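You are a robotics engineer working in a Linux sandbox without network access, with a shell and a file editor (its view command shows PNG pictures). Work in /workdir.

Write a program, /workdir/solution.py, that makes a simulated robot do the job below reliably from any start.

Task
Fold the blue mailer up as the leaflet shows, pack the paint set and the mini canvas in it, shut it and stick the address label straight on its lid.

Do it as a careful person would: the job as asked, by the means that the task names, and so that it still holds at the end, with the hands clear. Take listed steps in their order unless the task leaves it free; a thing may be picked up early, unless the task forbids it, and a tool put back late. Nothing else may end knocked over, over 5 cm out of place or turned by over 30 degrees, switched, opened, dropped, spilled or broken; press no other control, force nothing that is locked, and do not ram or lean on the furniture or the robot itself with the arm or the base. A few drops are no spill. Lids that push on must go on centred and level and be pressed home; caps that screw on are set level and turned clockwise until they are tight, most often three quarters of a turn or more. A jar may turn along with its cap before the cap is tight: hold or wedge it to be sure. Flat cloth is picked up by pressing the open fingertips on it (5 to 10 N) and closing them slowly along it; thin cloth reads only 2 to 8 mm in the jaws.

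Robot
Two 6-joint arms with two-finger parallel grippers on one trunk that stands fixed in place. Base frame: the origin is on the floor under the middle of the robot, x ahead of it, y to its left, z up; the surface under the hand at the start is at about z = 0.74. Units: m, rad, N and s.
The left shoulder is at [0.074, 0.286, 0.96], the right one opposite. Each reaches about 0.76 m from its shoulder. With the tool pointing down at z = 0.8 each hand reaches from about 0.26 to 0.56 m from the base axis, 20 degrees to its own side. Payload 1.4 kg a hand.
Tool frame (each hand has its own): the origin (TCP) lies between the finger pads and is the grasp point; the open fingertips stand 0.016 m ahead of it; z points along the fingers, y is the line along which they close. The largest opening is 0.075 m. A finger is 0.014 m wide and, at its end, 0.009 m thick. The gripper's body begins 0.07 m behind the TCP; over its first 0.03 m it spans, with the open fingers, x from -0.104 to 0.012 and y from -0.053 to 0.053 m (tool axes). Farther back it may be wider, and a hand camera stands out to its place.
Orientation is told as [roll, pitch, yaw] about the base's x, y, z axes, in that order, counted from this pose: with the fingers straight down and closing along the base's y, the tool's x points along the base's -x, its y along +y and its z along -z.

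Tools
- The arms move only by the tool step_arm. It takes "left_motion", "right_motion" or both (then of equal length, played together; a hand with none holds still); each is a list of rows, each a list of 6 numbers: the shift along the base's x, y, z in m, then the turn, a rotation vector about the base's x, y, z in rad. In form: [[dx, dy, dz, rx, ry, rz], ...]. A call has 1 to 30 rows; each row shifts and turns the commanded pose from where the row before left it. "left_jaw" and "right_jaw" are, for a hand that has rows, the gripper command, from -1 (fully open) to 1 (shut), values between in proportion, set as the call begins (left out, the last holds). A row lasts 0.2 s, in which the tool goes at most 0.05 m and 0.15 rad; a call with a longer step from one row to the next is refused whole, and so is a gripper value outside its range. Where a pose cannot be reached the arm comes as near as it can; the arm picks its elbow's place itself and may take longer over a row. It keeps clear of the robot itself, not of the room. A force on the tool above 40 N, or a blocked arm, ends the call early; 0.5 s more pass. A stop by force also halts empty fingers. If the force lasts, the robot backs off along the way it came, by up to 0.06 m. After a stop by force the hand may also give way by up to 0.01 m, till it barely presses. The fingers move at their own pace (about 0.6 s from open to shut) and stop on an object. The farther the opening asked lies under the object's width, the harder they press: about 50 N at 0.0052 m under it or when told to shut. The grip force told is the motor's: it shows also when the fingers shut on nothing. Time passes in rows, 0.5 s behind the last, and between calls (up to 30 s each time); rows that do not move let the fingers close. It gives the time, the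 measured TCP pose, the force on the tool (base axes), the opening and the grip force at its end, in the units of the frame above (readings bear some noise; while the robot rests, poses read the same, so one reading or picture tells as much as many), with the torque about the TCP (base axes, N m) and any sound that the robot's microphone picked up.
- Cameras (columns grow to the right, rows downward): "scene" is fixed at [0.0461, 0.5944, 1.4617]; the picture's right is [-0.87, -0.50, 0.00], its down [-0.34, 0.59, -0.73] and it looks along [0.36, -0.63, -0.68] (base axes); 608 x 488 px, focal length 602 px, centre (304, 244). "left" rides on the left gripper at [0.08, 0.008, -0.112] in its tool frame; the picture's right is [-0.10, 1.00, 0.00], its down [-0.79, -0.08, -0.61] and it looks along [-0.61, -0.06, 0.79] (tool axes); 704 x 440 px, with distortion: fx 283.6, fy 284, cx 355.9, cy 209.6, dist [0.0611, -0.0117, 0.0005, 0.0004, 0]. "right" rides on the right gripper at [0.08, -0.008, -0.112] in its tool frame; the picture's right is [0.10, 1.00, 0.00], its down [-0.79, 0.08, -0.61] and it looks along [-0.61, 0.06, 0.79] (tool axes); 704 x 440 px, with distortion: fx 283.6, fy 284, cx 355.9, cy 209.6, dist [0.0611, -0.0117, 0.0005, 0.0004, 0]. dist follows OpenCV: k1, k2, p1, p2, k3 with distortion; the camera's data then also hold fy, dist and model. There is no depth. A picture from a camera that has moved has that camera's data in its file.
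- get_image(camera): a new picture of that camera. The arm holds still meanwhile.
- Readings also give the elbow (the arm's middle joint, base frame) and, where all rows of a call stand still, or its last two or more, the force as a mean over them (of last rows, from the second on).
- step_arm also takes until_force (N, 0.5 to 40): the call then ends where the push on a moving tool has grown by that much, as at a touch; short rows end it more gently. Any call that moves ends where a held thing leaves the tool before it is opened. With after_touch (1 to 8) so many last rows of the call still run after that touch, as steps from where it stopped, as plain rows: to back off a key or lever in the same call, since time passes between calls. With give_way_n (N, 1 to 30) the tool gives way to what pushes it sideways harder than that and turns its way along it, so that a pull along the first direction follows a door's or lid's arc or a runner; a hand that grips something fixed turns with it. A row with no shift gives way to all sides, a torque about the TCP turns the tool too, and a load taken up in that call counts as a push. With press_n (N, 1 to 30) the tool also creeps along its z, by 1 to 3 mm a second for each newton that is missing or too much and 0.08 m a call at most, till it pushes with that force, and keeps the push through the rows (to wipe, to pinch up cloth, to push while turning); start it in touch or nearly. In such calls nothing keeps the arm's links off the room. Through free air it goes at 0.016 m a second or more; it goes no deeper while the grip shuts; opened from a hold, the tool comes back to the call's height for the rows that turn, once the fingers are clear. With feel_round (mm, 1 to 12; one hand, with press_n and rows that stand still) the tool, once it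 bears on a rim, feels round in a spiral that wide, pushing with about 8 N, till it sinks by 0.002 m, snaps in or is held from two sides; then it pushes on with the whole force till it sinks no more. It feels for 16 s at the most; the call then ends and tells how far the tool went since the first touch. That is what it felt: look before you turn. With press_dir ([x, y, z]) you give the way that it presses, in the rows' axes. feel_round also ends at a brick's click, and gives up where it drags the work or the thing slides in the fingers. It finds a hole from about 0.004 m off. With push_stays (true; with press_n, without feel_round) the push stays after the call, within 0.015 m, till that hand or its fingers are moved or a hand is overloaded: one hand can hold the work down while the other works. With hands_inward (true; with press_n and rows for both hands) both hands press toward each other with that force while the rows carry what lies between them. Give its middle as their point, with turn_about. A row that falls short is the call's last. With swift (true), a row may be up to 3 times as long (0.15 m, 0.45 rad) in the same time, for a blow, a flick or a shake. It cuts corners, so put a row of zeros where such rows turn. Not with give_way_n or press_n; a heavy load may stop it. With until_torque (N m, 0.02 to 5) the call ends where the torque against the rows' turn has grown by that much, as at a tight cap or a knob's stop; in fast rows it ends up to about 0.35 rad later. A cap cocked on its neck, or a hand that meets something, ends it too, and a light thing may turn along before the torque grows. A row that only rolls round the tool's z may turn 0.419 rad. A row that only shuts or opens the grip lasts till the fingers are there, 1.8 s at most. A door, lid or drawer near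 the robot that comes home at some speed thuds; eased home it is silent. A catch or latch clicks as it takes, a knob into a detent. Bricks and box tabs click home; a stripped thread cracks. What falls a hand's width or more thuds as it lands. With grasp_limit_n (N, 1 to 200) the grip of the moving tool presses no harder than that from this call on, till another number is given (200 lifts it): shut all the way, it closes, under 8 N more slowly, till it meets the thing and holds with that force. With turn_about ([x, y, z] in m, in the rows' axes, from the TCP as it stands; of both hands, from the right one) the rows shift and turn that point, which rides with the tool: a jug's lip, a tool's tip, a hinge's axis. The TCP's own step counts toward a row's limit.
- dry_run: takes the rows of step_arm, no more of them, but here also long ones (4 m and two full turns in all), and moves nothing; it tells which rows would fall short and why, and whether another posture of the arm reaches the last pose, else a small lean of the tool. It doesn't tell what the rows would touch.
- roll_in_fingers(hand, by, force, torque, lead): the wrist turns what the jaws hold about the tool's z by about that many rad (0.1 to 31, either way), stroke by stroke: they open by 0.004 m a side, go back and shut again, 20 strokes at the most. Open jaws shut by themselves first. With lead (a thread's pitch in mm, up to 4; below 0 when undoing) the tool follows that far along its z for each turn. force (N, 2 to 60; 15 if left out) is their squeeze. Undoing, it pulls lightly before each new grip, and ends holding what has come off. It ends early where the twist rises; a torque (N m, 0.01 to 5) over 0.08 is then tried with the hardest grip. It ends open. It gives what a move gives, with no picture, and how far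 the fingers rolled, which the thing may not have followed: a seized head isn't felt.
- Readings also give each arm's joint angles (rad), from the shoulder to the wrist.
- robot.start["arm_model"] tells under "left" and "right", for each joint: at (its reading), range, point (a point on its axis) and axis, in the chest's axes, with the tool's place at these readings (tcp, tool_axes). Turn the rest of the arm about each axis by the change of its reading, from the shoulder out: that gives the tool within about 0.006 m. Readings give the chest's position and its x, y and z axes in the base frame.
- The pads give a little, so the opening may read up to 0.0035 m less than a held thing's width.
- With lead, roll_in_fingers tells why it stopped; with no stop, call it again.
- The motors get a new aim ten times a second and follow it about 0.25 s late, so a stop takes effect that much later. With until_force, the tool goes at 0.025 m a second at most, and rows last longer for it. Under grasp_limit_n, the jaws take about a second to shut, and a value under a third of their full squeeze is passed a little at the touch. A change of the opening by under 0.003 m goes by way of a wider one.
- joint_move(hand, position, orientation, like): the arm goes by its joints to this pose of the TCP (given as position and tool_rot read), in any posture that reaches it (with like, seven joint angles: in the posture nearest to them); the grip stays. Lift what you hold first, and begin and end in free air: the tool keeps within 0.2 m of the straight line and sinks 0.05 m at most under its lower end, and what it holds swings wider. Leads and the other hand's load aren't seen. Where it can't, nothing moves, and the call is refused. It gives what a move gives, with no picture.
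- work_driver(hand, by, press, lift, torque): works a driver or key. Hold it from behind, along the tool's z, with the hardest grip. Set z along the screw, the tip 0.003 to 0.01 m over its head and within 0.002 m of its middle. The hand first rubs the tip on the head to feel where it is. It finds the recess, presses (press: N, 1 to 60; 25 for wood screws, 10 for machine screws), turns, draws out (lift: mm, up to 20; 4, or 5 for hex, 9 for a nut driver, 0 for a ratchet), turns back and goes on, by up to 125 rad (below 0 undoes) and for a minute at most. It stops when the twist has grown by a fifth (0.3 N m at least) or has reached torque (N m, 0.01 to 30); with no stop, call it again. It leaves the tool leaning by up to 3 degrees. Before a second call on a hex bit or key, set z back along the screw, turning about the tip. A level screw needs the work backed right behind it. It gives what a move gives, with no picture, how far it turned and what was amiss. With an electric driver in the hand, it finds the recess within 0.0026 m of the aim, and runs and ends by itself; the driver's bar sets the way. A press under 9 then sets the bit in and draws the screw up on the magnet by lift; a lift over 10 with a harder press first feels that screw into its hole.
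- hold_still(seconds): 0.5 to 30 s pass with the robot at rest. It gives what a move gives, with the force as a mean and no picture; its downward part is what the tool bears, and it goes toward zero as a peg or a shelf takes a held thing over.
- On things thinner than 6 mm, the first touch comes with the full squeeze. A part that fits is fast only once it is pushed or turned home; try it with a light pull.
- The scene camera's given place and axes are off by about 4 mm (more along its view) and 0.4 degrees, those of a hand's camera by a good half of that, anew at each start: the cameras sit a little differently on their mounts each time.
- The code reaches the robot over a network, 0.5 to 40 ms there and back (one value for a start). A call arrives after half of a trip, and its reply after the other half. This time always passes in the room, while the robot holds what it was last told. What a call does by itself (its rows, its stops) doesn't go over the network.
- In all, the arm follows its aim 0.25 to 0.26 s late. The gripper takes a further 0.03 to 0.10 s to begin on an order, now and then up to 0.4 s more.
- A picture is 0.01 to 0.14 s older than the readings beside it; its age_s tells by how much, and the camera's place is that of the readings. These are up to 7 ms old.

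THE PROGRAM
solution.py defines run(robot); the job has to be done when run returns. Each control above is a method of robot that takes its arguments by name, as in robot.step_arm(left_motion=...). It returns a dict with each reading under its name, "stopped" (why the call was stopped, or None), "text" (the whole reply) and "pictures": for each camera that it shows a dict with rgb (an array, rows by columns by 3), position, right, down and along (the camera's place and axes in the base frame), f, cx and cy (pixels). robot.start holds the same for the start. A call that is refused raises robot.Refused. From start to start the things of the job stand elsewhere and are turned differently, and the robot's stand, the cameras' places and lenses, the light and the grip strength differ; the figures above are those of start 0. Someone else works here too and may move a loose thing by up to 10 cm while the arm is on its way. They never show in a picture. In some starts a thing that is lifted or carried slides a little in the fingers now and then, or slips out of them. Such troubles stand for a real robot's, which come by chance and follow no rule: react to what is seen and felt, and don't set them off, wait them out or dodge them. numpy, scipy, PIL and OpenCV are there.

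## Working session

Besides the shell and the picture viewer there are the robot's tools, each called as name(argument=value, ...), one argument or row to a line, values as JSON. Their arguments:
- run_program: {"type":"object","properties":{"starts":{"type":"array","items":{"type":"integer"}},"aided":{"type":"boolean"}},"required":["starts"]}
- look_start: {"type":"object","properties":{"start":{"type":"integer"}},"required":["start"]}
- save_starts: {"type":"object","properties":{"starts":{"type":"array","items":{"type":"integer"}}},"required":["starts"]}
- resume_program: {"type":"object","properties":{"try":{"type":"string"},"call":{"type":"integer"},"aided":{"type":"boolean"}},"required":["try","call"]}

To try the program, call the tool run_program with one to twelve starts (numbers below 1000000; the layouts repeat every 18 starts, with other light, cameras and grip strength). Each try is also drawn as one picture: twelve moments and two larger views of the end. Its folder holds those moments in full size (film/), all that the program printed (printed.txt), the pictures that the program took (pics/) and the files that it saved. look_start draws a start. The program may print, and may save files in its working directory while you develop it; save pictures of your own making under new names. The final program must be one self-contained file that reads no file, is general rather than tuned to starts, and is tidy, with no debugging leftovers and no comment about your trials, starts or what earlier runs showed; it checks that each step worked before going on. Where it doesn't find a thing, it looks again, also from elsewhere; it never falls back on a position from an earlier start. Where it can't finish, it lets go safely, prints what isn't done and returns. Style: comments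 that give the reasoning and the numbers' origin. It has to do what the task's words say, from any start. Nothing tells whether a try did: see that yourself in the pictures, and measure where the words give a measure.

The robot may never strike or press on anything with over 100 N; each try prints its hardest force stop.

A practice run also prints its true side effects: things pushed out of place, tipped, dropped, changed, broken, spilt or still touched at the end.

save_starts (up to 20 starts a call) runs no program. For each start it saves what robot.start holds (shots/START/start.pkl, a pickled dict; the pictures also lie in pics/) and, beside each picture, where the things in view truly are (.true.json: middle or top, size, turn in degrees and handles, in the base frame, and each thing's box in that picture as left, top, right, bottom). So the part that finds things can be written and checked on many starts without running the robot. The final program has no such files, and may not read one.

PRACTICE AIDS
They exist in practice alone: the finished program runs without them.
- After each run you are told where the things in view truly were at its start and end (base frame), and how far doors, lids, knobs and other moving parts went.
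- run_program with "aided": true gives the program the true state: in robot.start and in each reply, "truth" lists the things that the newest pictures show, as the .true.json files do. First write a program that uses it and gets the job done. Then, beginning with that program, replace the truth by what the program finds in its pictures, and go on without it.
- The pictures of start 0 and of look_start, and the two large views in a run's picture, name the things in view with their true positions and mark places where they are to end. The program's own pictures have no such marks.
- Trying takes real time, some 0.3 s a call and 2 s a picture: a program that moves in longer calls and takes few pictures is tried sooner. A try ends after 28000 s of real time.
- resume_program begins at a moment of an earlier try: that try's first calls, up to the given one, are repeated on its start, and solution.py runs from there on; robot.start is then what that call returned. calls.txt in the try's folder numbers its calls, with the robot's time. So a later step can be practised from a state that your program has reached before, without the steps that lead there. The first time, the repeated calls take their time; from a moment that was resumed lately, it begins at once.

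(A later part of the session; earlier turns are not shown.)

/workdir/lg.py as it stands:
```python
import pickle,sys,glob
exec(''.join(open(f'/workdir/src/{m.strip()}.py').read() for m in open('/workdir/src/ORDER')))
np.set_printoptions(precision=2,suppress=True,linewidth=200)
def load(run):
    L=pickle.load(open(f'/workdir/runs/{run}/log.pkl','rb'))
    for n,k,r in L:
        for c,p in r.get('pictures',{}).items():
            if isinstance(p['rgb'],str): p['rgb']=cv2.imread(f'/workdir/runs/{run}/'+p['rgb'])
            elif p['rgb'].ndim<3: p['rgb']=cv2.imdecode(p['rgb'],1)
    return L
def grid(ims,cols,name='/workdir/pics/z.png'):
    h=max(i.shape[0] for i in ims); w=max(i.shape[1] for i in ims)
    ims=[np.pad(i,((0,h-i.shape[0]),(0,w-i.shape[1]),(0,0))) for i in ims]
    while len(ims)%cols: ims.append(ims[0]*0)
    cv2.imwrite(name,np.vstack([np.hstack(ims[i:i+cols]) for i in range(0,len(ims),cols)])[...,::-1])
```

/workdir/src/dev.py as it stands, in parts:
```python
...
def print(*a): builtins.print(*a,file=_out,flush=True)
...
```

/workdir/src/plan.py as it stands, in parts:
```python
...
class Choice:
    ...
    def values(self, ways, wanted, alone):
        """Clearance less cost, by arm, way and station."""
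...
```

run_program(
  starts=[90,91,92,93,94,95,96,100,105],
  aided=true,
)

```text
start 90: the program ran to its end; ended at 1257 s after 795 calls; force stops 3, the hardest at 42 N; side effects: none; picture: runs/088_start90/film.png
truly, at the start (base frame, m): blue mailer middle [0.345, -0.013, 0.742], turned -101.0 degrees; paint set middle [0.382, -0.266, 0.751], turned 119.0 degrees; blue mailer inside top [0.349, -0.014, 0.743], turned -101.0 degrees; mini canvas middle [0.498, -0.33, 0.748], turned 44.0 degrees; address label middle [0.452, 0.339, 0.815], turned -77.0 degrees; blue mailer right inner wall middle [0.31, -0.192, 0.742], turned to -0.0 degrees (shut 90.0, open 0.0); blue mailer right wall top middle [0.316, -0.161, 0.742], turned to -0.0 degrees (shut 90.0, open 0.0); blue mailer right outer wall middle [0.322, -0.129, 0.742], turned to 0.0 degrees (shut 90.0, open 0.0); blue mailer right back ear middle [0.4, -0.132, 0.741], turned to 0.0 degrees (shut 90.0, open 0.0); blue mailer left front ear middle [0.289, 0.106, 0.742], turned to -0.0 degrees (shut 90.0, open 0.0); blue mailer right front ear middle [0.249, -0.102, 0.742], turned to -0.0 degrees (shut 90.0, open 0.0); blue mailer front wall middle [0.268, 0.002, 0.742], turned to -0.0 degrees (shut 90.0, open 0.0); blue mailer left outer wall middle [0.367, 0.103, 0.742], turned to -0.0 degrees (shut 90.0, open 0.0); blue mailer right lid wing middle [0.479, -0.139, 0.741], turned to 0.0 degrees (shut 90.0, open 0.0); blue mailer left wall top middle [0.374, 0.135, 0.742], turned to -0.0 degrees (shut 90.0, open 0.0); blue mailer left inner wall middle [0.38, 0.167, 0.742], turned to -0.0 degrees (shut 90.0, open 0.0)
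truly, at the end (base frame, m): blue mailer middle [0.36, -0.177, 0.741], turned -135.0 degrees; paint set middle [0.523, -0.576, 0.749], turned 120.0 degrees; blue mailer inside top [0.363, -0.179, 0.743], turned -135.0 degrees; mini canvas middle [0.526, -0.436, 0.748], turned -120.0 degrees; address label middle [0.452, 0.339, 0.815], turned -77.0 degrees; easel cheek middle [0.331, -0.458, 0.827], turned -90.0 degrees; easel cheek middle [0.331, -0.5, 0.827], turned -90.0 degrees; blue mailer right lid wing middle [0.367, -0.294, 0.839], turned to 88.2 degrees (shut 90.0, open 0.0); blue mailer right wall top middle [0.3, -0.237, 0.801], turned to 81.4 degrees (shut 90.0, open 0.0); easel parts holder middle [0.33, -0.5, 0.749], turned -90.0 degrees; cross bar middle [0.33, -0.542, 0.764], turned 0.0 degrees; blue mailer tuck flap middle [0.456, -0.273, 0.864], turned to 76.1 degrees (shut 90.0, open 0.0); blue mailer right back ear middle [0.321, -0.258, 0.771], turned to 89.4 degrees (shut 90.0, open 0.0); blue mailer right outer wall middle [0.298, -0.239, 0.771], turned to 89.6 degrees (shut 90.0, open 0.0); blue mailer right inner wall middle [0.303, -0.234, 0.773], turned to 97.8 degrees (shut 90.0, open 0.0); blue mailer lid middle [0.429, -0.245, 0.82], turned to -61.8 degrees (shut 90.0, open 0.0)
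truly, parts that move: blue mailer right inner wall turns from 90 (shut) to 0 (open) degrees: -0 at the start, -0.1 to 110.4 on the way, 97.8 at the end; blue mailer right wall top turns from 90 (shut) to 0 (open) degrees: -0 at the start, -0.1 to 98.2 on the way, 81.4 at the end; blue mailer right outer wall turns from 90 (shut) to 0 (open) degrees: 0 at the start, -0.3 to 90 on the way, 89.6 at the end; blue mailer right back ear turns from 90 (shut) to 0 (open) degrees: 0 at the start, -78.8 to 146.1 on the way, 89.4 at the end; blue mailer left front ear turns from 90 (shut) to 0 (open) degrees: -0 at the start, -76.1 to 145.6 on the way, 89.4 at the end; blue mailer right front ear turns from 90 (shut) to 0 (open) degrees: -0 at the start, -76.1 to 145.9 on the way, 89.4 at the end; blue mailer front wall turns from 90 (shut) to 0 (open) degrees: -0 at the start, -0 to 160.3 on the way, 88.9 at the end; blue mailer left outer wall turns from 90 (shut) to 0 (open) degrees: -0 at the start, -0.5 to 90.4 on the way, 89.5 at the end

start 91: the program ran to its end; ended at 1337 s after 841 calls; force stops 0; side effects: none; picture: runs/088_start91/film.png
truly, at the start (base frame, m): blue mailer middle [0.409, -0.075, 0.742], turned -122.0 degrees; paint set middle [0.563, -0.297, 0.751], turned 105.0 degrees; blue mailer inside top [0.412, -0.078, 0.743], turned -122.0 degrees; mini canvas middle [0.362, -0.344, 0.748], turned -175.0 degrees; address label middle [0.458, 0.213, 0.815], turned -119.0 degrees; blue mailer left front ear middle [0.401, 0.056, 0.742], turned to -0.0 degrees (shut 90.0, open 0.0); blue mailer front wall middle [0.343, -0.033, 0.741], turned to 0.0 degrees (shut 90.0, open 0.0); blue mailer right inner wall middle [0.311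, -0.23, 0.742], turned to -0.0 degrees (shut 90.0, open 0.0); blue mailer left outer wall middle [0.472, 0.024, 0.742], turned to -0.0 degrees (shut 90.0, open 0.0); blue mailer right wall top middle [0.328, -0.203, 0.742], turned to -0.0 degrees (shut 90.0, open 0.0); blue mailer left wall top middle [0.49, 0.052, 0.742], turned to -0.0 degrees (shut 90.0, open 0.0); blue mailer right outer wall middle [0.346, -0.175, 0.741], turned to 0.0 degrees (shut 90.0, open 0.0); label feeder middle [0.501, 0.19, 0.777], turned -119.0 degrees; blue mailer left inner wall middle [0.507, 0.079, 0.742], turned to -0.0 degrees (shut 90.0, open 0.0); blue mailer right back ear middle [0.417, -0.206, 0.741], turned to 0.0 degrees (shut 90.0, open 0.0); blue mailer right front ear middle [0.287, -0.124, 0.741], turned to 0.0 degrees (shut 90.0, open 0.0)
truly, at the end (base frame, m): address label middle [0.363, -0.105, 0.8], turned -148.0 degrees; easel cheek middle [0.381, -0.558, 0.827], turned -90.0 degrees; easel cheek middle [0.381, -0.6, 0.827], turned -90.0 degrees; easel parts holder middle [0.38, -0.6, 0.749], turned -90.0 degrees; cross bar middle [0.38, -0.642, 0.764], turned 0.0 degrees; blue mailer right wall top middle [0.307, -0.143, 0.801], turned to 84.5 degrees (shut 90.0, open 0.0); blue mailer right outer wall middle [0.304, -0.144, 0.771], turned to 89.5 degrees (shut 90.0, open 0.0); blue mailer right lid wing middle [0.315, -0.139, 0.777], turned to 92.4 degrees (shut 90.0, open 0.0); blue mailer back wall middle [0.405, -0.139, 0.771], turned to 91.3 degrees (shut 90.0, open 0.0); blue mailer lid middle [0.38, -0.098, 0.798], turned to 91.5 degrees (shut 90.0, open 0.0); label feeder middle [0.501, 0.19, 0.777], turned -119.0 degrees; blue mailer front wall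 middle [0.353, -0.056, 0.771], turned to 89.1 degrees (shut 90.0, open 0.0); easel foot middle [0.375, -0.785, 0.752], turned -90.0 degrees
truly, parts that move: blue mailer left front ear turns from 90 (shut) to 0 (open) degrees: -0 at the start, -54.5 to 139.8 on the way, 89.4 at the end; blue mailer front wall turns from 90 (shut) to 0 (open) degrees: 0 at the start, 0 to 153.5 on the way, 89.1 at the end; blue mailer right inner wall turns from 90 (shut) to 0 (open) degrees: -0 at the start, -0.1 to 110.3 on the way, 94.8 at the end; blue mailer left outer wall turns from 90 (shut) to 0 (open) degrees: -0 at the start, -0.3 to 90.4 on the way, 89.5 at the end; blue mailer right wall top turns from 90 (shut) to 0 (open) degrees: -0 at the start, -0 to 107.5 on the way, 84.5 at the end; blue mailer left wall top turns from 90 (shut) to 0 (open) degrees: -0 at the start, -0 to 110.3 on the way, 86.2 at the end; blue mailer right outer wall turns from 90 (shut) to 0 (open) degrees: 0 at the start, -0.3 to 90.4 on the way, 89.5 at the end; blue mailer left inner wall turns from 90 (shut) to 0 (open) degrees: -0 at the start, -0 to 111.2 on the way, 93.1 at the end

start 92: the program ran to its end; ended at 1362 s after 822 calls; force stops 2, the hardest at 48 N; side effects: none; picture: runs/088_start92/film.png
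truly, at the start (base frame, m): blue mailer middle [0.362, -0.122, 0.742], turned -110.0 degrees; paint set middle [0.399, -0.403, 0.749], turned 56.0 degrees; blue mailer inside top [0.365, -0.123, 0.743], turned -110.0 degrees; mini canvas middle [0.26, -0.441, 0.748], turned -75.0 degrees; address label middle [0.471, 0.217, 0.815], turned -59.0 degrees; blue mailer left front ear middle [0.326, 0.004, 0.742], turned to -0.0 degrees (shut 90.0, open 0.0); blue mailer front wall middle [0.288, -0.095, 0.742], turned to -0.0 degrees (shut 90.0, open 0.0); blue mailer left outer wall middle [0.403, -0.011, 0.742], turned to -0.0 degrees (shut 90.0, open 0.0); blue mailer left wall top middle [0.414, 0.019, 0.742], turned to -0.0 degrees (shut 90.0, open 0.0); blue mailer left inner wall middle [0.425, 0.049, 0.742], turned to -0.0 degrees (shut 90.0, open 0.0); blue mailer right inner wall middle [0.298, -0.293, 0.742], turned to -0.0 degrees (shut 90.0, open 0.0); blue mailer right wall top middle [0.309, -0.263, 0.742], turned to -0.0 degrees (shut 90.0, open 0.0); blue mailer right front ear middle [0.252, -0.195, 0.742], turned to -0.0 degrees (shut 90.0, open 0.0); blue mailer right outer wall middle [0.32, -0.233, 0.742], turned to -0.0 degrees (shut 90.0, open 0.0); blue mailer left back ear middle [0.471, -0.049, 0.742], turned to -0.0 degrees (shut 90.0, open 0.0); blue mailer right back ear middle [0.397, -0.248, 0.742], turned to -0.0 degrees (shut 90.0, open 0.0)
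truly, at the end (base frame, m): blue mailer middle [0.361, 0.047, 0.741], turned 131.0 degrees; blue mailer inside top [0.358, 0.045, 0.743], turned 131.0 degrees; address label middle [0.345, 0.056, 0.802], turned -48.0 degrees; easel cheek middle [0.331, -0.558, 0.827], turned -90.0 degrees; easel cheek middle [0.331, -0.6, 0.827], turned -90.0 degrees; easel parts holder middle [0.33, -0.6, 0.749], turned -90.0 degrees; cross bar middle [0.33, -0.642, 0.764], turned 0.0 degrees; blue mailer right wall top middle [0.305, 0.111, 0.801], turned to 83.4 degrees (shut 90.0, open 0.0); blue mailer right outer wall middle [0.303, 0.114, 0.771], turned to 89.6 degrees (shut 90.0, open 0.0); label feeder middle [0.512, 0.242, 0.777], turned -59.0 degrees; blue mailer right inner wall middle [0.307, 0.108, 0.773], turned to 95.8 degrees (shut 90.0, open 0.0); blue mailer right lid wing middle [0.309, 0.105, 0.779], turned to 89.1 degrees (shut 90.0, open 0.0); easel foot middle [0.325, -0.785, 0.752], turned -90.0 degrees; blue mailer front wall middle [0.398, 0.08, 0.771], turned to 89.1 degrees (shut 90.0, open 0.0); blue mailer lid middle [0.361, 0.047, 0.8], turned to 89.9 degrees (shut 90.0, open 0.0)
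truly, parts that move: blue mailer left front ear turns from 90 (shut) to 0 (open) degrees: -0 at the start, -64 to 141.6 on the way, 89.4 at the end; blue mailer front wall turns from 90 (shut) to 0 (open) degrees: -0 at the start, -0 to 156.4 on the way, 89.1 at the end; blue mailer left outer wall turns from 90 (shut) to 0 (open) degrees: -0 at the start, -0.3 to 90.4 on the way, 89.5 at the end; blue mailer left wall top turns from 90 (shut) to 0 (open) degrees: -0 at the start, -0 to 112.4 on the way, 87.3 at the end; blue mailer left inner wall turns from 90 (shut) to 0 (open) degrees: -0 at the start, -0 to 109.9 on the way, 92 at the end; blue mailer right inner wall turns from 90 (shut) to 0 (open) degrees: -0 at the start, -0.7 to 109.1 on the way, 95.8 at the end; blue mailer right wall top turns from 90 (shut) to 0 (open) degrees: -0 at the start, -0 to 105.8 on the way, 83.4 at the end; blue mailer right front ear turns from 90 (shut) to 0 (open) degrees: -0 at the start, -64 to 143.7 on the way, 89.4 at the end

start 93: the program ran to its end; ended at 1246 s after 754 calls; force stops 4, the hardest at 49 N; side effects: none; picture: runs/088_start93/film.png
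truly, at the start (base frame, m): blue mailer middle [0.438, -0.005, 0.742], turned 53.0 degrees; paint set middle [0.485, -0.377, 0.749], turned -128.0 degrees; blue mailer inside top [0.435, -0.002, 0.743], turned 53.0 degrees; mini canvas middle [0.346, -0.29, 0.748], turned 64.0 degrees; address label middle [0.406, 0.266, 0.815], turned -107.0 degrees; blue mailer left inner wall middle [0.327, -0.15, 0.742], turned to -0.0 degrees (shut 90.0, open 0.0); blue mailer left wall top middle [0.347, -0.125, 0.742], turned to -0.0 degrees (shut 90.0, open 0.0); blue mailer left outer wall middle [0.366, -0.099, 0.742], turned to -0.0 degrees (shut 90.0, open 0.0); label feeder middle [0.452, 0.252, 0.777], turned -107.0 degrees; blue mailer left back ear middle [0.312, -0.043, 0.742], turned to -0.0 degrees (shut 90.0, open 0.0); blue mailer left front ear middle [0.435, -0.136, 0.742], turned to -0.0 degrees (shut 90.0, open 0.0); blue mailer left lid wing middle [0.255, 0.011, 0.742], turned to -0.0 degrees (shut 90.0, open 0.0); blue mailer right lid wing middle [0.373, 0.168, 0.742], turned to -0.0 degrees (shut 90.0, open 0.0); blue mailer back wall middle [0.375, 0.043, 0.742], turned to -0.0 degrees (shut 90.0, open 0.0); blue mailer tuck flap middle [0.255, 0.133, 0.742], turned to 0.0 degrees (shut 90.0, open 0.0); blue mailer front wall middle [0.5, -0.052, 0.742], turned to -0.0 degrees (shut 90.0, open 0.0)
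truly, at the end (base frame, m): blue mailer middle [0.422, -0.019, 0.741], turned -146.0 degrees; address label middle [0.405, -0.025, 0.8], turned -146.0 degrees; easel cheek middle [0.381, -0.508, 0.827], turned -90.0 degrees; easel cheek middle [0.381, -0.55, 0.827], turned -90.0 degrees; easel parts holder middle [0.38, -0.55, 0.749], turned -90.0 degrees; cross bar middle [0.38, -0.592, 0.764], turned 0.0 degrees; label feeder middle [0.452, 0.252, 0.777], turned -107.0 degrees; easel foot middle [0.375, -0.735, 0.752], turned -90.0 degrees; blue mailer right wall top middle [0.352, -0.067, 0.801], turned to 83.2 degrees (shut 90.0, open 0.0); blue mailer right outer wall middle [0.349, -0.069, 0.771], turned to 89.6 degrees (shut 90.0, open 0.0); blue mailer right lid wing middle [0.361, -0.063, 0.777], turned to 95.7 degrees (shut 90.0, open 0.0)
truly, parts that move: blue mailer left inner wall turns from 90 (shut) to 0 (open) degrees: -0 at the start, -0.4 to 109.3 on the way, 97.5 at the end; blue mailer left wall top turns from 90 (shut) to 0 (open) degrees: -0 at the start, -0.1 to 100.6 on the way, 81.7 at the end; blue mailer left outer wall turns from 90 (shut) to 0 (open) degrees: -0 at the start, -0.3 to 90.4 on the way, 89.6 at the end; blue mailer left back ear turns from 90 (shut) to 0 (open) degrees: -0 at the start, -78.8 to 146.2 on the way, 90 at the end; blue mailer left front ear turns from 90 (shut) to 0 (open) degrees: -0 at the start, -61.8 to 146.7 on the way, 89.4 at the end; blue mailer left lid wing turns from 90 (shut) to 0 (open) degrees: -0 at the start, -0 to 162.6 on the way, 94.5 at the end; blue mailer right lid wing turns from 90 (shut) to 0 (open) degrees: -0 at the start, -0 to 162.1 on the way, 95.7 at the end; blue mailer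 back wall turns from 90 (shut) to 0 (open) degrees: -0 at the start, -0.1 to 163.1 on the way, 90.8 at the end

start 94: the program ran to its end; ended at 1287 s after 793 calls; force stops 2, the hardest at 40 N; side effects: none; picture: runs/088_start94/film.png
truly, at the start (base frame, m): blue mailer middle [0.295, -0.082, 0.741], turned -79.0 degrees; paint set middle [0.488, -0.398, 0.749], turned -180.0 degrees; blue mailer inside top [0.298, -0.081, 0.743], turned -79.0 degrees; mini canvas middle [0.471, -0.295, 0.748], turned 128.0 degrees; address label middle [0.465, 0.283, 0.815], turned -108.0 degrees; easel cheek middle [0.331, -0.55, 0.827], turned -90.0 degrees; easel cheek middle [0.331, -0.508, 0.827], turned -90.0 degrees; cross bar middle [0.33, -0.592, 0.764], turned 0.0 degrees; easel parts holder middle [0.33, -0.55, 0.749], turned -90.0 degrees; blue mailer left wall top middle [0.267, 0.066, 0.741], turned to -0.0 degrees (shut 90.0, open 0.0); blue mailer left outer wall middle [0.273, 0.034, 0.741], turned to -0.0 degrees (shut 90.0, open 0.0); blue mailer left inner wall middle [0.261, 0.098, 0.741], turned to -0.0 degrees (shut 90.0, open 0.0); blue mailer left back ear middle [0.351, 0.037, 0.741], turned to 0.0 degrees (shut 90.0, open 0.0); easel foot middle [0.325, -0.735, 0.752], turned -90.0 degrees; blue mailer left front ear middle [0.199, 0.009, 0.741], turned to -0.0 degrees (shut 90.0, open 0.0); blue mailer left lid wing middle [0.429, 0.043, 0.741], turned to 0.0 degrees (shut 90.0, open 0.0)
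truly, at the end (base frame, m): blue mailer middle [0.355, -0.012, 0.741], turned 54.0 degrees; address label middle [0.361, 0.006, 0.8], turned -126.0 degrees; easel cheek middle [0.331, -0.508, 0.827], turned -90.0 degrees; easel cheek middle [0.331, -0.55, 0.827], turned -90.0 degrees; easel parts holder middle [0.33, -0.55, 0.749], turned -90.0 degrees; cross bar middle [0.33, -0.592, 0.764], turned 0.0 degrees; label feeder middle [0.511, 0.269, 0.777], turned -108.0 degrees; blue mailer left wall top middle [0.305, -0.081, 0.801], turned to 83.3 degrees (shut 90.0, open 0.0); blue mailer left outer wall middle [0.303, -0.084, 0.771], turned to 89.6 degrees (shut 90.0, open 0.0); blue mailer left inner wall middle [0.307, -0.078, 0.773], turned to 96.0 degrees (shut 90.0, open 0.0); easel foot middle [0.325, -0.735, 0.752], turned -90.0 degrees; blue mailer left lid wing middle [0.308, -0.073, 0.777], turned to 92.3 degrees (shut 90.0, open 0.0); blue mailer right wall top middle [0.405, 0.057, 0.801], turned to 86.7 degrees (shut 90.0, open 0.0); blue mailer right outer wall middle [0.407, 0.059, 0.771], turned to 89.5 degrees (shut 90.0, open 0.0); blue mailer right lid wing middle [0.397, 0.05, 0.777], turned to 94.2 degrees (shut 90.0, open 0.0); blue mailer right inner wall middle [0.402, 0.054, 0.772], turned to 92.6 degrees (shut 90.0, open 0.0)
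truly, parts that move: blue mailer left wall top turns from 90 (shut) to 0 (open) degrees: -0 at the start, -0 to 104.7 on the way, 83.3 at the end; blue mailer left outer wall turns from 90 (shut) to 0 (open) degrees: -0 at the start, -0.4 to 90.1 on the way, 89.6 at the end; blue mailer left inner wall turns from 90 (shut) to 0 (open) degrees: -0 at the start, -0.7 to 110.7 on the way, 96 at the end; blue mailer left back ear turns from 90 (shut) to 0 (open) degrees: 0 at the start, -78.7 to 145 on the way, 89.4 at the end; blue mailer left front ear turns from 90 (shut) to 0 (open) degrees: -0 at the start, -60.7 to 146.5 on the way, 89.4 at the end; blue mailer left lid wing turns from 90 (shut) to 0 (open) degrees: 0 at the start, 0 to 160.5 on the way, 92.3 at the end; blue mailer right inner wall turns from 90 (shut) to 0 (open) degrees: -0 at the start, -0.1 to 108.9 on the way, 92.6 at the end; blue mailer right wall top turns from 90 (shut) to 0 (open) degrees: -0 at the start, -0 to 98 on the way, 86.7 at the end

start 95: the program ran to its end; ended at 1383 s after 849 calls; force stops 0; side effects: none; picture: runs/088_start95/film.png
truly, at the start (base frame, m): blue mailer middle [0.421, 0.09, 0.741], turned -123.0 degrees; paint set middle [0.453, -0.285, 0.749], turned 134.0 degrees; blue mailer inside top [0.425, 0.088, 0.743], turned -123.0 degrees; mini canvas middle [0.441, -0.152, 0.748], turned 21.0 degrees; address label middle [0.399, 0.395, 0.815], turned -87.0 degrees; blue mailer right inner wall middle [0.322, -0.063, 0.741], turned to -0.0 degrees (shut 90.0, open 0.0); blue mailer left front ear middle [0.414, 0.221, 0.741], turned to -0.0 degrees (shut 90.0, open 0.0); blue mailer right wall top middle [0.34, -0.036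, 0.741], turned to -0.0 degrees (shut 90.0, open 0.0); blue mailer right outer wall middle [0.358, -0.009, 0.741], turned to -0.0 degrees (shut 90.0, open 0.0); blue mailer front wall middle [0.356, 0.133, 0.741], turned to 0.0 degrees (shut 90.0, open 0.0); blue mailer left outer wall middle [0.485, 0.19, 0.741], turned to -0.0 degrees (shut 90.0, open 0.0); blue mailer right back ear middle [0.429, -0.041, 0.741], turned to 0.0 degrees (shut 90.0, open 0.0); label feeder middle [0.447, 0.397, 0.777], turned -87.0 degrees; blue mailer left wall top middle [0.503, 0.217, 0.741], turned to -0.0 degrees (shut 90.0, open 0.0); blue mailer right front ear middle [0.299, 0.043, 0.741], turned to -0.0 degrees (shut 90.0, open 0.0); blue mailer left inner wall middle [0.521, 0.244, 0.741], turned to -0.0 degrees (shut 90.0, open 0.0)
truly, at the end (base frame, m): address label middle [0.391, -0.058, 0.802], turned -122.0 degrees; easel cheek middle [0.431, -0.408, 0.827], turned -90.0 degrees; easel cheek middle [0.431, -0.45, 0.827], turned -90.0 degrees; label feeder middle [0.447, 0.397, 0.777], turned -87.0 degrees; cross bar middle [0.43, -0.492, 0.764], turned 0.0 degrees; easel parts holder middle [0.43, -0.45, 0.749], turned -90.0 degrees; blue mailer left wall top middle [0.339, -0.151, 0.801], turned to 83.1 degrees (shut 90.0, open 0.0); blue mailer left outer wall middle [0.337, -0.153, 0.771], turned to 89.6 degrees (shut 90.0, open 0.0); blue mailer left lid wing middle [0.342, -0.144, 0.779], turned to 89.0 degrees (shut 90.0, open 0.0); easel foot middle [0.425, -0.635, 0.752], turned -90.0 degrees; blue mailer lid middle [0.383, -0.078, 0.8], turned to 89.4 degrees (shut 90.0, open 0.0); blue mailer front wall middle [0.426, -0.104, 0.771], turned to 89.1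 degrees (shut 90.0, open 0.0); blue mailer back wall middle [0.343, -0.053, 0.771], turned to 90.7 degrees (shut 90.0, open 0.0)
truly, parts that move: blue mailer right inner wall turns from 90 (shut) to 0 (open) degrees: -0 at the start, -0.7 to 108.5 on the way, 94.2 at the end; blue mailer left front ear turns from 90 (shut) to 0 (open) degrees: -0 at the start, -70.4 to 146 on the way, 89.4 at the end; blue mailer right wall top turns from 90 (shut) to 0 (open) degrees: -0 at the start, -0 to 104 on the way, 85.1 at the end; blue mailer right outer wall turns from 90 (shut) to 0 (open) degrees: -0 at the start, -0.5 to 90.4 on the way, 89.5 at the end; blue mailer front wall turns from 90 (shut) to 0 (open) degrees: 0 at the start, 0 to 158.5 on the way, 89.1 at the end; blue mailer left outer wall turns from 90 (shut) to 0 (open) degrees: -0 at the start, -0.3 to 89.9 on the way, 89.6 at the end; blue mailer right back ear turns from 90 (shut) to 0 (open) degrees: 0 at the start, -78.8 to 146 on the way, 89.4 at the end; blue mailer left wall top turns from 90 (shut) to 0 (open) degrees: -0 at the start, -0 to 104.2 on the way, 83.1 at the end

start 96: the program ran to its end; ended at 1242 s after 783 calls; force stops 5, the hardest at 40 N; side effects: none; picture: runs/088_start96/film.png
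truly, at the start (base frame, m): blue mailer middle [0.296, -0.065, 0.741], turned -103.0 degrees; paint set middle [0.489, -0.286, 0.749], turned 37.0 degrees; blue mailer inside top [0.3, -0.066, 0.743], turned -103.0 degrees; mini canvas middle [0.348, -0.342, 0.748], turned -163.0 degrees; address label middle [0.437, 0.217, 0.815], turned -102.0 degrees; blue mailer left front ear middle [0.244, 0.056, 0.741], turned to -0.0 degrees (shut 90.0, open 0.0); blue mailer left outer wall middle [0.322, 0.05, 0.741], turned to -0.0 degrees (shut 90.0, open 0.0); blue mailer left wall top middle [0.329, 0.082, 0.741], turned to -0.0 degrees (shut 90.0, open 0.0); blue mailer left inner wall middle [0.336, 0.114, 0.741], turned to -0.0 degrees (shut 90.0, open 0.0); blue mailer front wall middle [0.22, -0.047, 0.741], turned to 0.0 degrees (shut 90.0, open 0.0); blue mailer left back ear middle [0.394, 0.022, 0.741], turned to 0.0 degrees (shut 90.0, open 0.0); blue mailer right back ear middle [0.348, -0.185, 0.741], turned to 0.0 degrees (shut 90.0, open 0.0); blue mailer right wall top middle [0.263, -0.212, 0.741], turned to -0.0 degrees (shut 90.0, open 0.0); blue mailer right inner wall middle [0.256, -0.243, 0.741], turned to -0.0 degrees (shut 90.0, open 0.0); blue mailer right outer wall middle [0.27, -0.18, 0.741], turned to -0.0 degrees (shut 90.0, open 0.0); blue mailer right lid wing middle [0.426, -0.195, 0.741], turned to 0.0 degrees (shut 90.0, open 0.0)
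truly, at the end (base frame, m): address label middle [0.379, -0.095, 0.801], turned -121.0 degrees; easel cheek middle [0.331, -0.508, 0.827], turned -90.0 degrees; easel cheek middle [0.331, -0.55, 0.827], turned -90.0 degrees; easel parts holder middle [0.33, -0.55, 0.749], turned -90.0 degrees; cross bar middle [0.33, -0.592, 0.764], turned 0.0 degrees; blue mailer left wall top middle [0.33, -0.187, 0.801], turned to 85.6 degrees (shut 90.0, open 0.0); blue mailer left outer wall middle [0.328, -0.19, 0.771], turned to 89.5 degrees (shut 90.0, open 0.0); blue mailer left inner wall middle [0.332, -0.184, 0.772], turned to 93.7 degrees (shut 90.0, open 0.0); blue mailer left lid wing middle [0.334, -0.178, 0.778], turned to 95.5 degrees (shut 90.0, open 0.0); blue mailer lid middle [0.374, -0.114, 0.799], turned to 90.3 degrees (shut 90.0, open 0.0); blue mailer front wall middle [0.416, -0.14, 0.771], turned to 89.1 degrees (shut 90.0, open 0.0); blue mailer back wall middle [0.333, -0.089, 0.771], turned to 90.9 degrees (shut 90.0, open 0.0); easel foot middle [0.325, -0.735, 0.752], turned -90.0 degrees; blue mailer right wall top middle [0.418, -0.041, 0.801], turned to 79.2 degrees (shut 90.0, open 0.0)
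truly, parts that move: blue mailer left front ear turns from 90 (shut) to 0 (open) degrees: -0 at the start, -54.4 to 145 on the way, 89.4 at the end; blue mailer left outer wall turns from 90 (shut) to 0 (open) degrees: -0 at the start, -0.3 to 90.2 on the way, 89.5 at the end; blue mailer left wall top turns from 90 (shut) to 0 (open) degrees: -0 at the start, -0 to 107 on the way, 85.6 at the end; blue mailer left inner wall turns from 90 (shut) to 0 (open) degrees: -0 at the start, -0 to 109.3 on the way, 93.7 at the end; blue mailer front wall turns from 90 (shut) to 0 (open) degrees: 0 at the start, 0 to 153.6 on the way, 89.1 at the end; blue mailer left back ear turns from 90 (shut) to 0 (open) degrees: 0 at the start, -78.8 to 145.2 on the way, 89.4 at the end; blue mailer right back ear turns from 90 (shut) to 0 (open) degrees: 0 at the start, -78.8 to 146.4 on the way, 89.4 at the end; blue mailer right wall top turns from 90 (shut) to 0 (open) degrees: -0 at the start, -0 to 93.8 on the way, 79.2 at the end

start 100: the program ran to its end; ended at 1340 s after 832 calls; force stops 0; side effects: none; picture: runs/088_start100/film.png
truly, at the start (base frame, m): blue mailer middle [0.41, -0.138, 0.742], turned -11.0 degrees; paint set middle [0.496, -0.4, 0.749], turned 36.0 degrees; blue mailer inside top [0.411, -0.134, 0.743], turned -11.0 degrees; mini canvas middle [0.255, -0.41, 0.748], turned 147.0 degrees; address label middle [0.353, 0.245, 0.815], turned -90.0 degrees; easel cheek middle [0.331, -0.558, 0.827], turned -90.0 degrees; blue mailer left lid wing middle [0.343, 0.033, 0.742], turned to -0.0 degrees (shut 90.0, open 0.0); blue mailer left back ear middle [0.32, -0.042, 0.742], turned to -0.0 degrees (shut 90.0, open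 0.0); easel cheek middle [0.331, -0.6, 0.827], turned -90.0 degrees; blue mailer left wall top middle [0.262, -0.109, 0.742], turned to -0.0 degrees (shut 90.0, open 0.0); blue mailer left inner wall middle [0.23, -0.103, 0.742], turned to -0.0 degrees (shut 90.0, open 0.0); blue mailer left outer wall middle [0.294, -0.116, 0.742], turned to -0.0 degrees (shut 90.0, open 0.0); blue mailer lid middle [0.44, 0.014, 0.742], turned to -0.0 degrees (shut 90.0, open 0.0); easel parts holder middle [0.33, -0.6, 0.749], turned -90.0 degrees; blue mailer back wall middle [0.425, -0.061, 0.742], turned to -0.0 degrees (shut 90.0, open 0.0); blue mailer tuck flap middle [0.454, 0.086, 0.742], turned to 0.0 degrees (shut 90.0, open 0.0)
truly, at the end (base frame, m): address label middle [0.43, -0.051, 0.801], turned -123.0 degrees; easel cheek middle [0.331, -0.558, 0.827], turned -90.0 degrees; easel cheek middle [0.331, -0.6, 0.827], turned -90.0 degrees; easel parts holder middle [0.33, -0.6, 0.749], turned -90.0 degrees; label feeder middle [0.401, 0.245, 0.777], turned -90.0 degrees; cross bar middle [0.33, -0.642, 0.764], turned 0.0 degrees; blue mailer left wall top middle [0.38, -0.145, 0.801], turned to 84.6 degrees (shut 90.0, open 0.0); blue mailer left outer wall middle [0.378, -0.148, 0.771], turned to 89.5 degrees (shut 90.0, open 0.0); blue mailer left lid wing middle [0.383, -0.137, 0.777], turned to 89.1 degrees (shut 90.0, open 0.0); blue mailer lid middle [0.426, -0.073, 0.798], turned to 91.1 degrees (shut 90.0, open 0.0); easel foot middle [0.325, -0.785, 0.752], turned -90.0 degrees; blue mailer front wall middle [0.468, -0.1, 0.771], turned to 89.1 degrees (shut 90.0, open 0.0); blue mailer back wall middle [0.385, -0.047, 0.771], turned to 91.3 degrees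 (shut 90.0, open 0.0)
truly, parts that move: blue mailer left lid wing turns from 90 (shut) to 0 (open) degrees: -0 at the start, -0 to 160.7 on the way, 89.1 at the end; blue mailer left back ear turns from 90 (shut) to 0 (open) degrees: -0 at the start, -78.8 to 145.9 on the way, 89.4 at the end; blue mailer left wall top turns from 90 (shut) to 0 (open) degrees: -0 at the start, -0 to 105.4 on the way, 84.6 at the end; blue mailer left inner wall turns from 90 (shut) to 0 (open) degrees: -0 at the start, -0.4 to 109.3 on the way, 94.7 at the end; blue mailer left outer wall turns from 90 (shut) to 0 (open) degrees: -0 at the start, -0.4 to 89.9 on the way, 89.5 at the end; blue mailer lid turns from 90 (shut) to 0 (open) degrees: -0 at the start, -103.7 to 91.5 on the way, 91.1 at the end; blue mailer back wall turns from 90 (shut) to 0 (open) degrees: -0 at the start, -0.2 to 163 on the way, 91.3 at the end; blue mailer tuck flap turns from 90 (shut) to 0 (open) degrees: 0 at the start, 0 to 132.9 on the way, 88.4 at the end

start 105: the program ran to its end; ended at 1273 s after 791 calls; force stops 1, the hardest at 40 N; side effects: none; picture: runs/088_start105/film.png
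truly, at the start (base frame, m): blue mailer middle [0.393, 0.045, 0.742], turned 68.0 degrees; paint set middle [0.235, -0.211, 0.749], turned 154.0 degrees; blue mailer inside top [0.39, 0.047, 0.743], turned 68.0 degrees; mini canvas middle [0.36, -0.314, 0.748], turned -110.0 degrees; address label middle [0.283, 0.324, 0.815], turned -66.0 degrees; blue mailer lid middle [0.249, 0.103, 0.742], turned to -0.0 degrees (shut 90.0, open 0.0); blue mailer back wall middle [0.32, 0.074, 0.742], turned to -0.0 degrees (shut 90.0, open 0.0); blue mailer left lid wing middle [0.213, 0.011, 0.742], turned to -0.0 degrees (shut 90.0, open 0.0); blue mailer tuck flap middle [0.181, 0.129, 0.742], turned to 0.0 degrees (shut 90.0, open 0.0); blue mailer left back ear middle [0.283, -0.025, 0.742], turned to -0.0 degrees (shut 90.0, open 0.0); blue mailer left inner wall middle [0.326, -0.125, 0.742], turned to -0.0 degrees (shut 90.0, open 0.0); blue mailer right lid wing middle [0.285, 0.194, 0.742], turned to -0.0 degrees (shut 90.0, open 0.0); blue mailer left wall top middle [0.338, -0.095, 0.742], turned to -0.0 degrees (shut 90.0, open 0.0); blue mailer right back ear middle [0.361, 0.172, 0.742], turned to -0.0 degrees (shut 90.0, open 0.0); blue mailer left outer wall middle [0.35, -0.064, 0.742], turned to -0.0 degrees (shut 90.0, open 0.0); blue mailer left front ear middle [0.426, -0.082, 0.742], turned to -0.0 degrees (shut 90.0, open 0.0)
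truly, at the end (base frame, m): blue mailer middle [0.363, 0.003, 0.741], turned -146.0 degrees; address label middle [0.344, -0.007, 0.8], turned -146.0 degrees; easel cheek middle [0.281, -0.458, 0.827], turned -90.0 degrees; easel cheek middle [0.281, -0.5, 0.827], turned -90.0 degrees; label feeder middle [0.327, 0.343, 0.777], turned -66.0 degrees; easel parts holder middle [0.28, -0.5, 0.749], turned -90.0 degrees; cross bar middle [0.28, -0.542, 0.764], turned 0.0 degrees; easel foot middle [0.275, -0.685, 0.752], turned -90.0 degrees; blue mailer right wall top middle [0.293, -0.045, 0.801], turned to 82.8 degrees (shut 90.0, open 0.0); blue mailer front wall middle [0.335, 0.044, 0.771], turned to 89.1 degrees (shut 90.0, open 0.0); blue mailer right outer wall middle [0.29, -0.046, 0.771], turned to 89.6 degrees (shut 90.0, open 0.0); blue mailer right lid wing middle [0.302, -0.04, 0.777], turned to 96.1 degrees (shut 90.0, open 0.0); blue mailer left wall top middle [0.434, 0.051, 0.801], turned to 83.2 degrees (shut 90.0, open 0.0)
truly, parts that move: blue mailer lid turns from 90 (shut) to 0 (open) degrees: -0 at the start, -99.3 to 91.6 on the way, 91.5 at the end; blue mailer back wall turns from 90 (shut) to 0 (open) degrees: -0 at the start, -0.1 to 163.1 on the way, 91.3 at the end; blue mailer left lid wing turns from 90 (shut) to 0 (open) degrees: -0 at the start, -0 to 160.4 on the way, 89.2 at the end; blue mailer tuck flap turns from 90 (shut) to 0 (open) degrees: 0 at the start, -0.2 to 127.9 on the way, 88 at the end; blue mailer left back ear turns from 90 (shut) to 0 (open) degrees: -0 at the start, -78.8 to 146.4 on the way, 90 at the end; blue mailer left inner wall turns from 90 (shut) to 0 (open) degrees: -0 at the start, -0.7 to 108.9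 on the way, 96 at the end; blue mailer right lid wing turns from 90 (shut) to 0 (open) degrees: -0 at the start, -0 to 162.2 on the way, 96.1 at the end; blue mailer left wall top turns from 90 (shut) to 0 (open) degrees: -0 at the start, -0.1 to 106.1 on the way, 83.2 at the end
```

```bash
cd /workdir; W=150 ./f 'Stopped|!!|mailer is|askew|lid has|shove|aside|   bend|   above|smooth|stop '; sed -n '/== mark f/,$p' runs/088_start90/out.txt | cut -c1-170
```

```text
## 088_start100
!! right hand out of reach, approached as far as the arm can: row 24 (row 24: the arm would meet the robot's body; short by 0.003 m and 0.035 rad)
 smooth [ 18. 8. 112.] 10.2 [19. 9. 61.] 179.8 2 0 
The mailer is folded, packed, shut and labelled.
## 088_start105
 stop 2 stopped in row 2 (left hand):  at 40 
aside paint set [ 0.23 -0.21] right (1, 12) [ 0.48 -0.48]
 smooth [ 23. -1. 108.] 10.1 [22. -3. 60.] 0.2 3 0 
The mailer is folded, packed, shut and labelled.
## 088_start90
aside paint set [ 0.37 -0.27] right (-1, -12) [ 0.5 -0.48]
 stop 1 stopped in row 9 (right hand):  at 42
 stop 1 stopped in row 3 (right hand):  at 40
!! the paint set isn't in the hand
!! the paint set has been moved
aside canvas [ 0.49 -0.33] right (-1, 0) [ 0.52 -0.44]
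Stopped because there is no room to pack the paint set. Not done: pack the paint set, pack the canvas, shut the lid, stick the label on, press the lab
## 088_start91
aside paint set [ 0.56 -0.3 ] right (1, -12) [ 0.52 -0.48]
!! the paint set isn't in the hand
aside paint set [ 0.56 -0.29] right (1, -12) [ 0.52 -0.48]
!! the jaws missed the ear
!! right hand out of reach, approached as far as the arm can: row 1 (row 1: the arm can't take that pose from this posture; short by 0.0 m and 0.052 r
!! right hand out of reach, approached as far as the arm can: row 1 (row 1: the arm can't take that pose from this posture; short by 0.0 m and 0.052 r
 smooth [ 20. -3. 112.] 10.2 [16. -3. 60.] 179.6 3 0 
The mailer is folded, packed, shut and labelled.
## 088_start92
 stop 1 stopped in row 10 (right hand):  at 4
 stop 2 stopped in row 2 (right hand):  at 40
!! left hand out of reach, approached as far as the arm can: row 10 (row 10: the arm would meet the other arm; short by 0.004 m and 0.0 rad)
 smooth [ 17. 8. 108.] 10.0 [15. 7. 62.] 0.3 1 0 
The mailer is folded, packed, shut and labelled.
## 088_start93
 stop 2 stopped in row 2 (right hand):  at 40
 stop 1 stopped in row 9 (right hand):  at 48
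 stop 1 stopped in row 9 (right hand):  at 49
 stop 2 stopped in row 1 (right hand):  at 40
 smooth [ 20. -3. 110.] 9.9 [17. -5. 60.] 0.2 3 0 
The mailer is folded, packed, shut and labelled.
## 088_start94
 stop 2 stopped in row 2 (right hand):  at 40
 stop 2 stopped in row 2 (right hand):  at 40
 smooth [ 20. 4. 110.] 10.1 [20. 6. 60.] 179.3 3 0 
The mailer is folded, packed, shut and labelled.
## 088_start95
aside canvas [ 0.44 -0.15] right (-1, -12) [ 0.56 -0.36]
!! right hand out of reach, approached as far as the arm can: row 10 (row 10: the arm would meet the other arm; short by 0.003 m and 0.035 rad)
 smooth [ 19. 5. 108.] 10.0 [21. 4. 62.] 0.1 0 0 
The mailer is folded, packed, shut and labelled.
## 088_start96
 stop 2 stopped in row 2 (right hand):  at 40
 stop 2 stopped in row 2 (right hand):  at 40
 stop 1 stopped in row 1 (right hand):  at 40
 stop 2 stopped in row 2 (right hand):  at 40
 smooth [ 19. 7. 109.] 9.9 [21. 7. 61.] 0.6 1 0 
The mailer is folded, packed, shut and labelled.
== mark f 715
  t 1110 cpu 130
station [ 0.35 -0.18] -135 [22.68] 37.828
   slide right ('outer', -1) 4
   look 0 0.51 [ 0.35 -0.18] -134    |  
-- bend the tuck flap right (25, 1, -15) ((-1, -35), (215, 15), 0)
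   tuck [ 27.5 136.3  61.5] [ 5. -0.  1.] bw=86 liw=96 lwt=83 l=-90 tf=128
   look 0 0.49 [ 0.35 -0.18] -135 lid=-64 tuck=78   | l=-62 tf=76 
== mark g 739
  t 1165 cpu 139
-- pack the paint set right (-1, 0)
   quality paint set 0.822
   find paint set [110. 316.   0.]  [1. 2.] 0  0
   quality paint set 0.331
   quality paint set 0.1
   quality paint set 0.081
   quality paint set 0.767
   find paint set [174. 402.   0.]  [ 0. -7.] 0  0
!! the paint set isn't in the hand
   look 0 0.61 [ 0.35 -0.18] -135  ?back  |  
   look 1 0.57 [ 0.35 -0.18] -135    |  
-- pack the paint set right (-1, -24)
   quality paint set 0.798
   find paint set [162. 377.   0.]  [-10.  17.] 0  0
!! the paint set has been moved
   look 0 0.65 [ 0.35 -0.18] -135    |  
   look 1 0.55 [ 0.35 -0.18] -135   ERR backE+:89/81 |  
aside canvas [ 0.49 -0.33] right (-1, 0) [ 0.52 -0.44]
   quality canvas 0.757
   find canvas [  9. 205.   0.]  [1. 1.] 0  0
   quality canvas 0.826
   find canvas [ 65. 300.   0.]  [ 1. -1.] 0  0
== mark z 792
  t 1245 cpu 163
Stopped because there is no room to pack the paint set. Not done: pack the paint set, pack the canvas, shut the lid, stick the label on, press the label down.
```

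View /workdir/runs/088_start90/film.png

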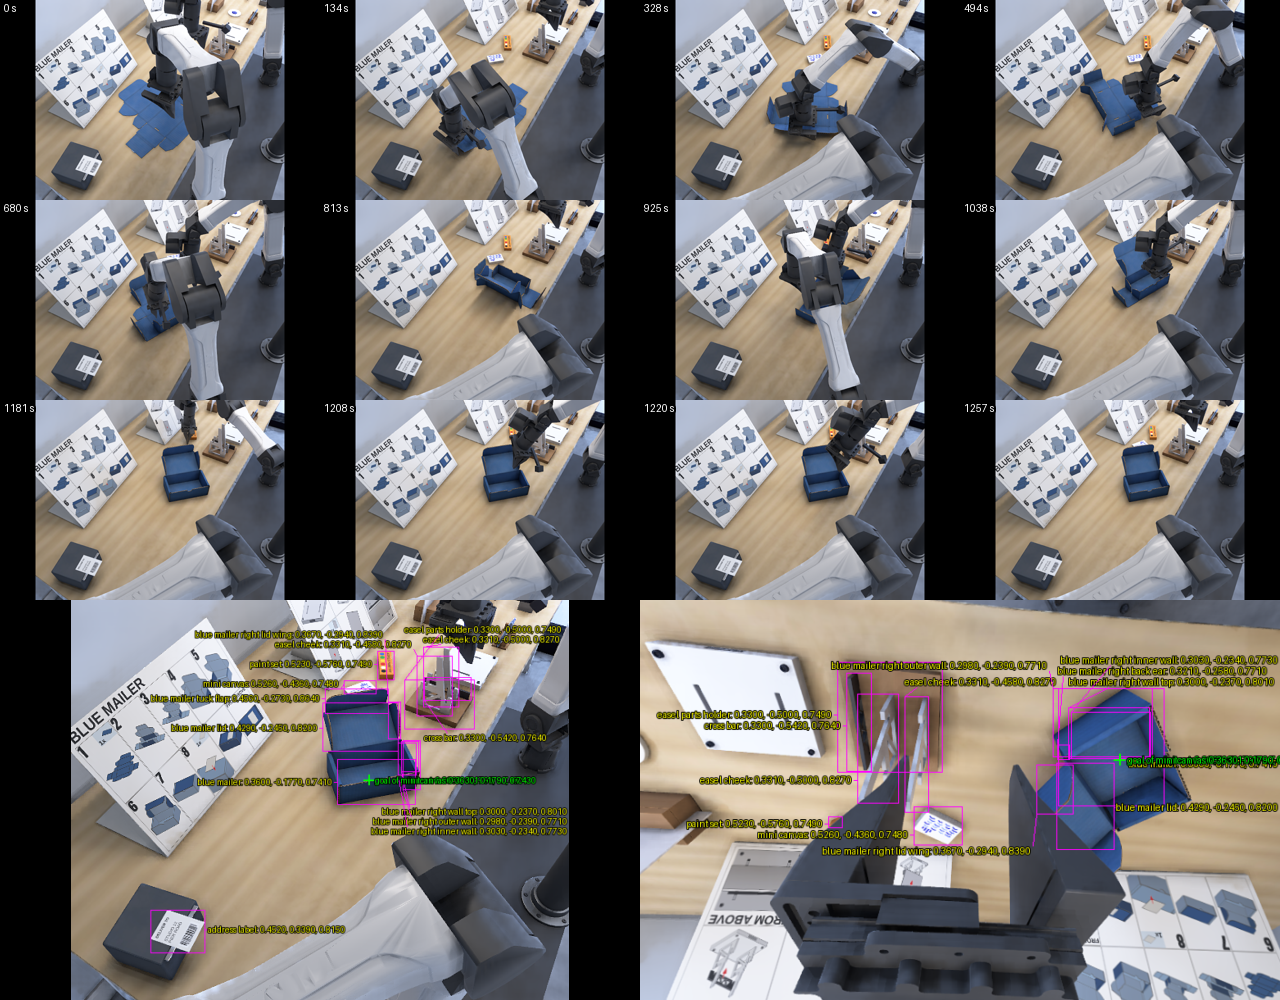

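```bash
cd /workdir; export OMP_NUM_THREADS=1 OPENBLAS_NUM_THREADS=1; cat > t38.py <<'E'
import pickle,sys,numpy as np,cv2
from lg import grid
run=sys.argv[1]; a,b=int(sys.argv[2]),int(sys.argv[3]); name=sys.argv[4]; ims=[]
L=pickle.load(open(f'runs/{run}/log.pkl','rb'))
for i in range(a,b):
    n,k,r=L[i]; t=[(t['centre'],t['yaw'],t['tilt']) for t in r.get('truth',[]) if t['name']==name]
    print(i,n,k.get('camera',''),k.get('right_jaw',''),*([r['t'],r['right_position'],r['right_ft_force'],r['right_opening'],r['stopped']] if 't' in r and n!='get_image' else []),t)
    if str(i) in sys.argv[5:]: ims.append(cv2.resize(cv2.imread(f"runs/{run}/"+list(r['pictures'].values())[0]['rgb']),(600,400)))
if ims: grid(ims,2)
E
python3 t38.py 088_start90 739 778 'paint set' | cut -c1-200
```

```text
739 get_image scene  [([0.506, -0.479, 0.749], 120.0, 0)]
740 step_arm   1171.3 [0.4161, -0.2891, 0.925] [0.3, 0.1, -1.5] 0.0298 None [([0.506, -0.479, 0.749], 120.0, 0)]
741 step_arm  -0.6533333333333333 1175.7 [0.5058, -0.4824, 0.8392] [-10.1, 4.3, -0.6] 0.0619 None [([0.506, -0.479, 0.749], 120.0, 0)]
742 get_image right  [([0.506, -0.479, 0.749], 120.0, 0)]
743 get_image scene  [([0.506, -0.479, 0.749], 120.0, 0)]
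744 step_arm   1177.7 [0.5057, -0.4834, 0.7642] [-0.4, 0.2, 2.0] 0.0619 None [([0.523, -0.576, 0.749], 120.0, 0)]
745 step_arm  1.0 1181.0 [0.5046, -0.4815, 0.7599] [2.5, -1.7, -1.2] 0.0006 None [([0.523, -0.576, 0.749], 120.0, 0)]
746 get_image right  [([0.523, -0.576, 0.749], 120.0, 0)]
747 get_image scene  [([0.523, -0.576, 0.749], 120.0, 0)]
748 step_arm   1183.8 [0.2585, -0.4216, 0.983] [3.1, -1.8, 1.9] 0.0006 None [([0.523, -0.576, 0.749], 120.0, 0)]
749 get_image scene  [([0.523, -0.576, 0.749], 120.0, 0)]
750 step_arm   1185.8 [0.2582, -0.4216, 0.983] [2.7, -1.0, 1.2] 0.0006 None [([0.523, -0.576, 0.749], 120.0, 0)]
751 get_image left  [([0.523, -0.576, 0.749], 120.0, 0)]
752 step_arm   1188.6 [0.2581, -0.4216, 0.9829] [2.4, -1.7, 0.1] 0.0006 None [([0.523, -0.576, 0.749], 120.0, 0)]
753 get_image left  [([0.523, -0.576, 0.749], 120.0, 0)]
754 step_arm   1190.3 [0.2581, -0.4216, 0.9829] [2.4, -0.3, 0.1] 0.0006 None [([0.523, -0.576, 0.749], 120.0, 0)]
755 get_image left  [([0.523, -0.576, 0.749], 120.0, 0)]
756 step_arm   1193.8 [0.2581, -0.4215, 0.9829] [1.8, 0.3, -0.2] 0.0006 None [([0.523, -0.576, 0.749], 120.0, 0)]
757 step_arm   1195.5 [0.3665, -0.327, 0.9626] [-5.5, 0.7, -1.2] 0.0006 None [([0.523, -0.576, 0.749], 120.0, 0)]
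758 get_image right  [([0.523, -0.576, 0.749], 120.0, 0)]
759 step_arm   1198.3 [0.3682, -0.1933, 0.9624] [3.5, 1.6, 1.9] 0.0006 None [([0.523, -0.576, 0.749], 120.0, 0)]
760 get_image right  [([0.523, -0.576, 0.749], 120.0, 0)]
761 step_arm   1200.2 [0.3682, -0.0395, 0.9831] [-6.6, -5.2, -3.7] 0.0006 None [([0.523, -0.576, 0.749], 120.0, 0)]
762 get_image right  [([0.523, -0.576, 0.749], 120.0, 0)]
763 step_arm   1202.8 [0.2574, -0.4205, 0.983] [4.6, -1.6, 1.6] 0.0006 None [([0.523, -0.576, 0.749], 120.0, 0)]
764 get_image right  [([0.523, -0.576, 0.749], 120.0, 0)]
765 get_image scene  [([0.523, -0.576, 0.749], 120.0, 0)]
766 step_arm   1207.8 [0.3375, -0.1957, 0.8907] [2.6, 0.9, 1.8] 0.0006 None [([0.523, -0.576, 0.749], 120.0, 0)]
767 get_image right  [([0.523, -0.576, 0.749], 120.0, 0)]
768 get_image scene  [([0.523, -0.576, 0.749], 120.0, 0)]
769 step_arm  -0.6533333333333333 1212.5 [0.5192, -0.5842, 0.846] [-7.4, 4.8, -0.9] 0.0624 None [([0.523, -0.576, 0.749], 120.0, 0)]
770 get_image right  [([0.523, -0.576, 0.749], 120.0, 0)]
771 get_image scene  [([0.523, -0.576, 0.749], 120.0, 0)]
772 step_arm   1213.5 [0.5175, -0.5835, 0.8446] [2.4, -1.9, -0.7] 0.0624 None [([0.523, -0.576, 0.749], 120.0, 0)]
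773 step_arm   1215.3 [0.4879, -0.5504, 0.9438] [0.7, -0.9, -2.1] 0.0624 None [([0.523, -0.576, 0.749], 120.0, 0)]
774 step_arm   1217.4 [0.2562, -0.4213, 0.9857] [1.3, -0.8, 0.7] 0.0624 None [([0.523, -0.576, 0.749], 120.0, 0)]
775 get_image right  [([0.523, -0.576, 0.749], 120.0, 0)]
776 get_image scene  [([0.523, -0.576, 0.749], 120.0, 0)]
777 step_arm   1219.9 [0.2946, -0.1735, 0.9361] [-0.2, -0.2, 1.9] 0.0624 None [([0.523, -0.576, 0.749], 120.0, 0)]
```

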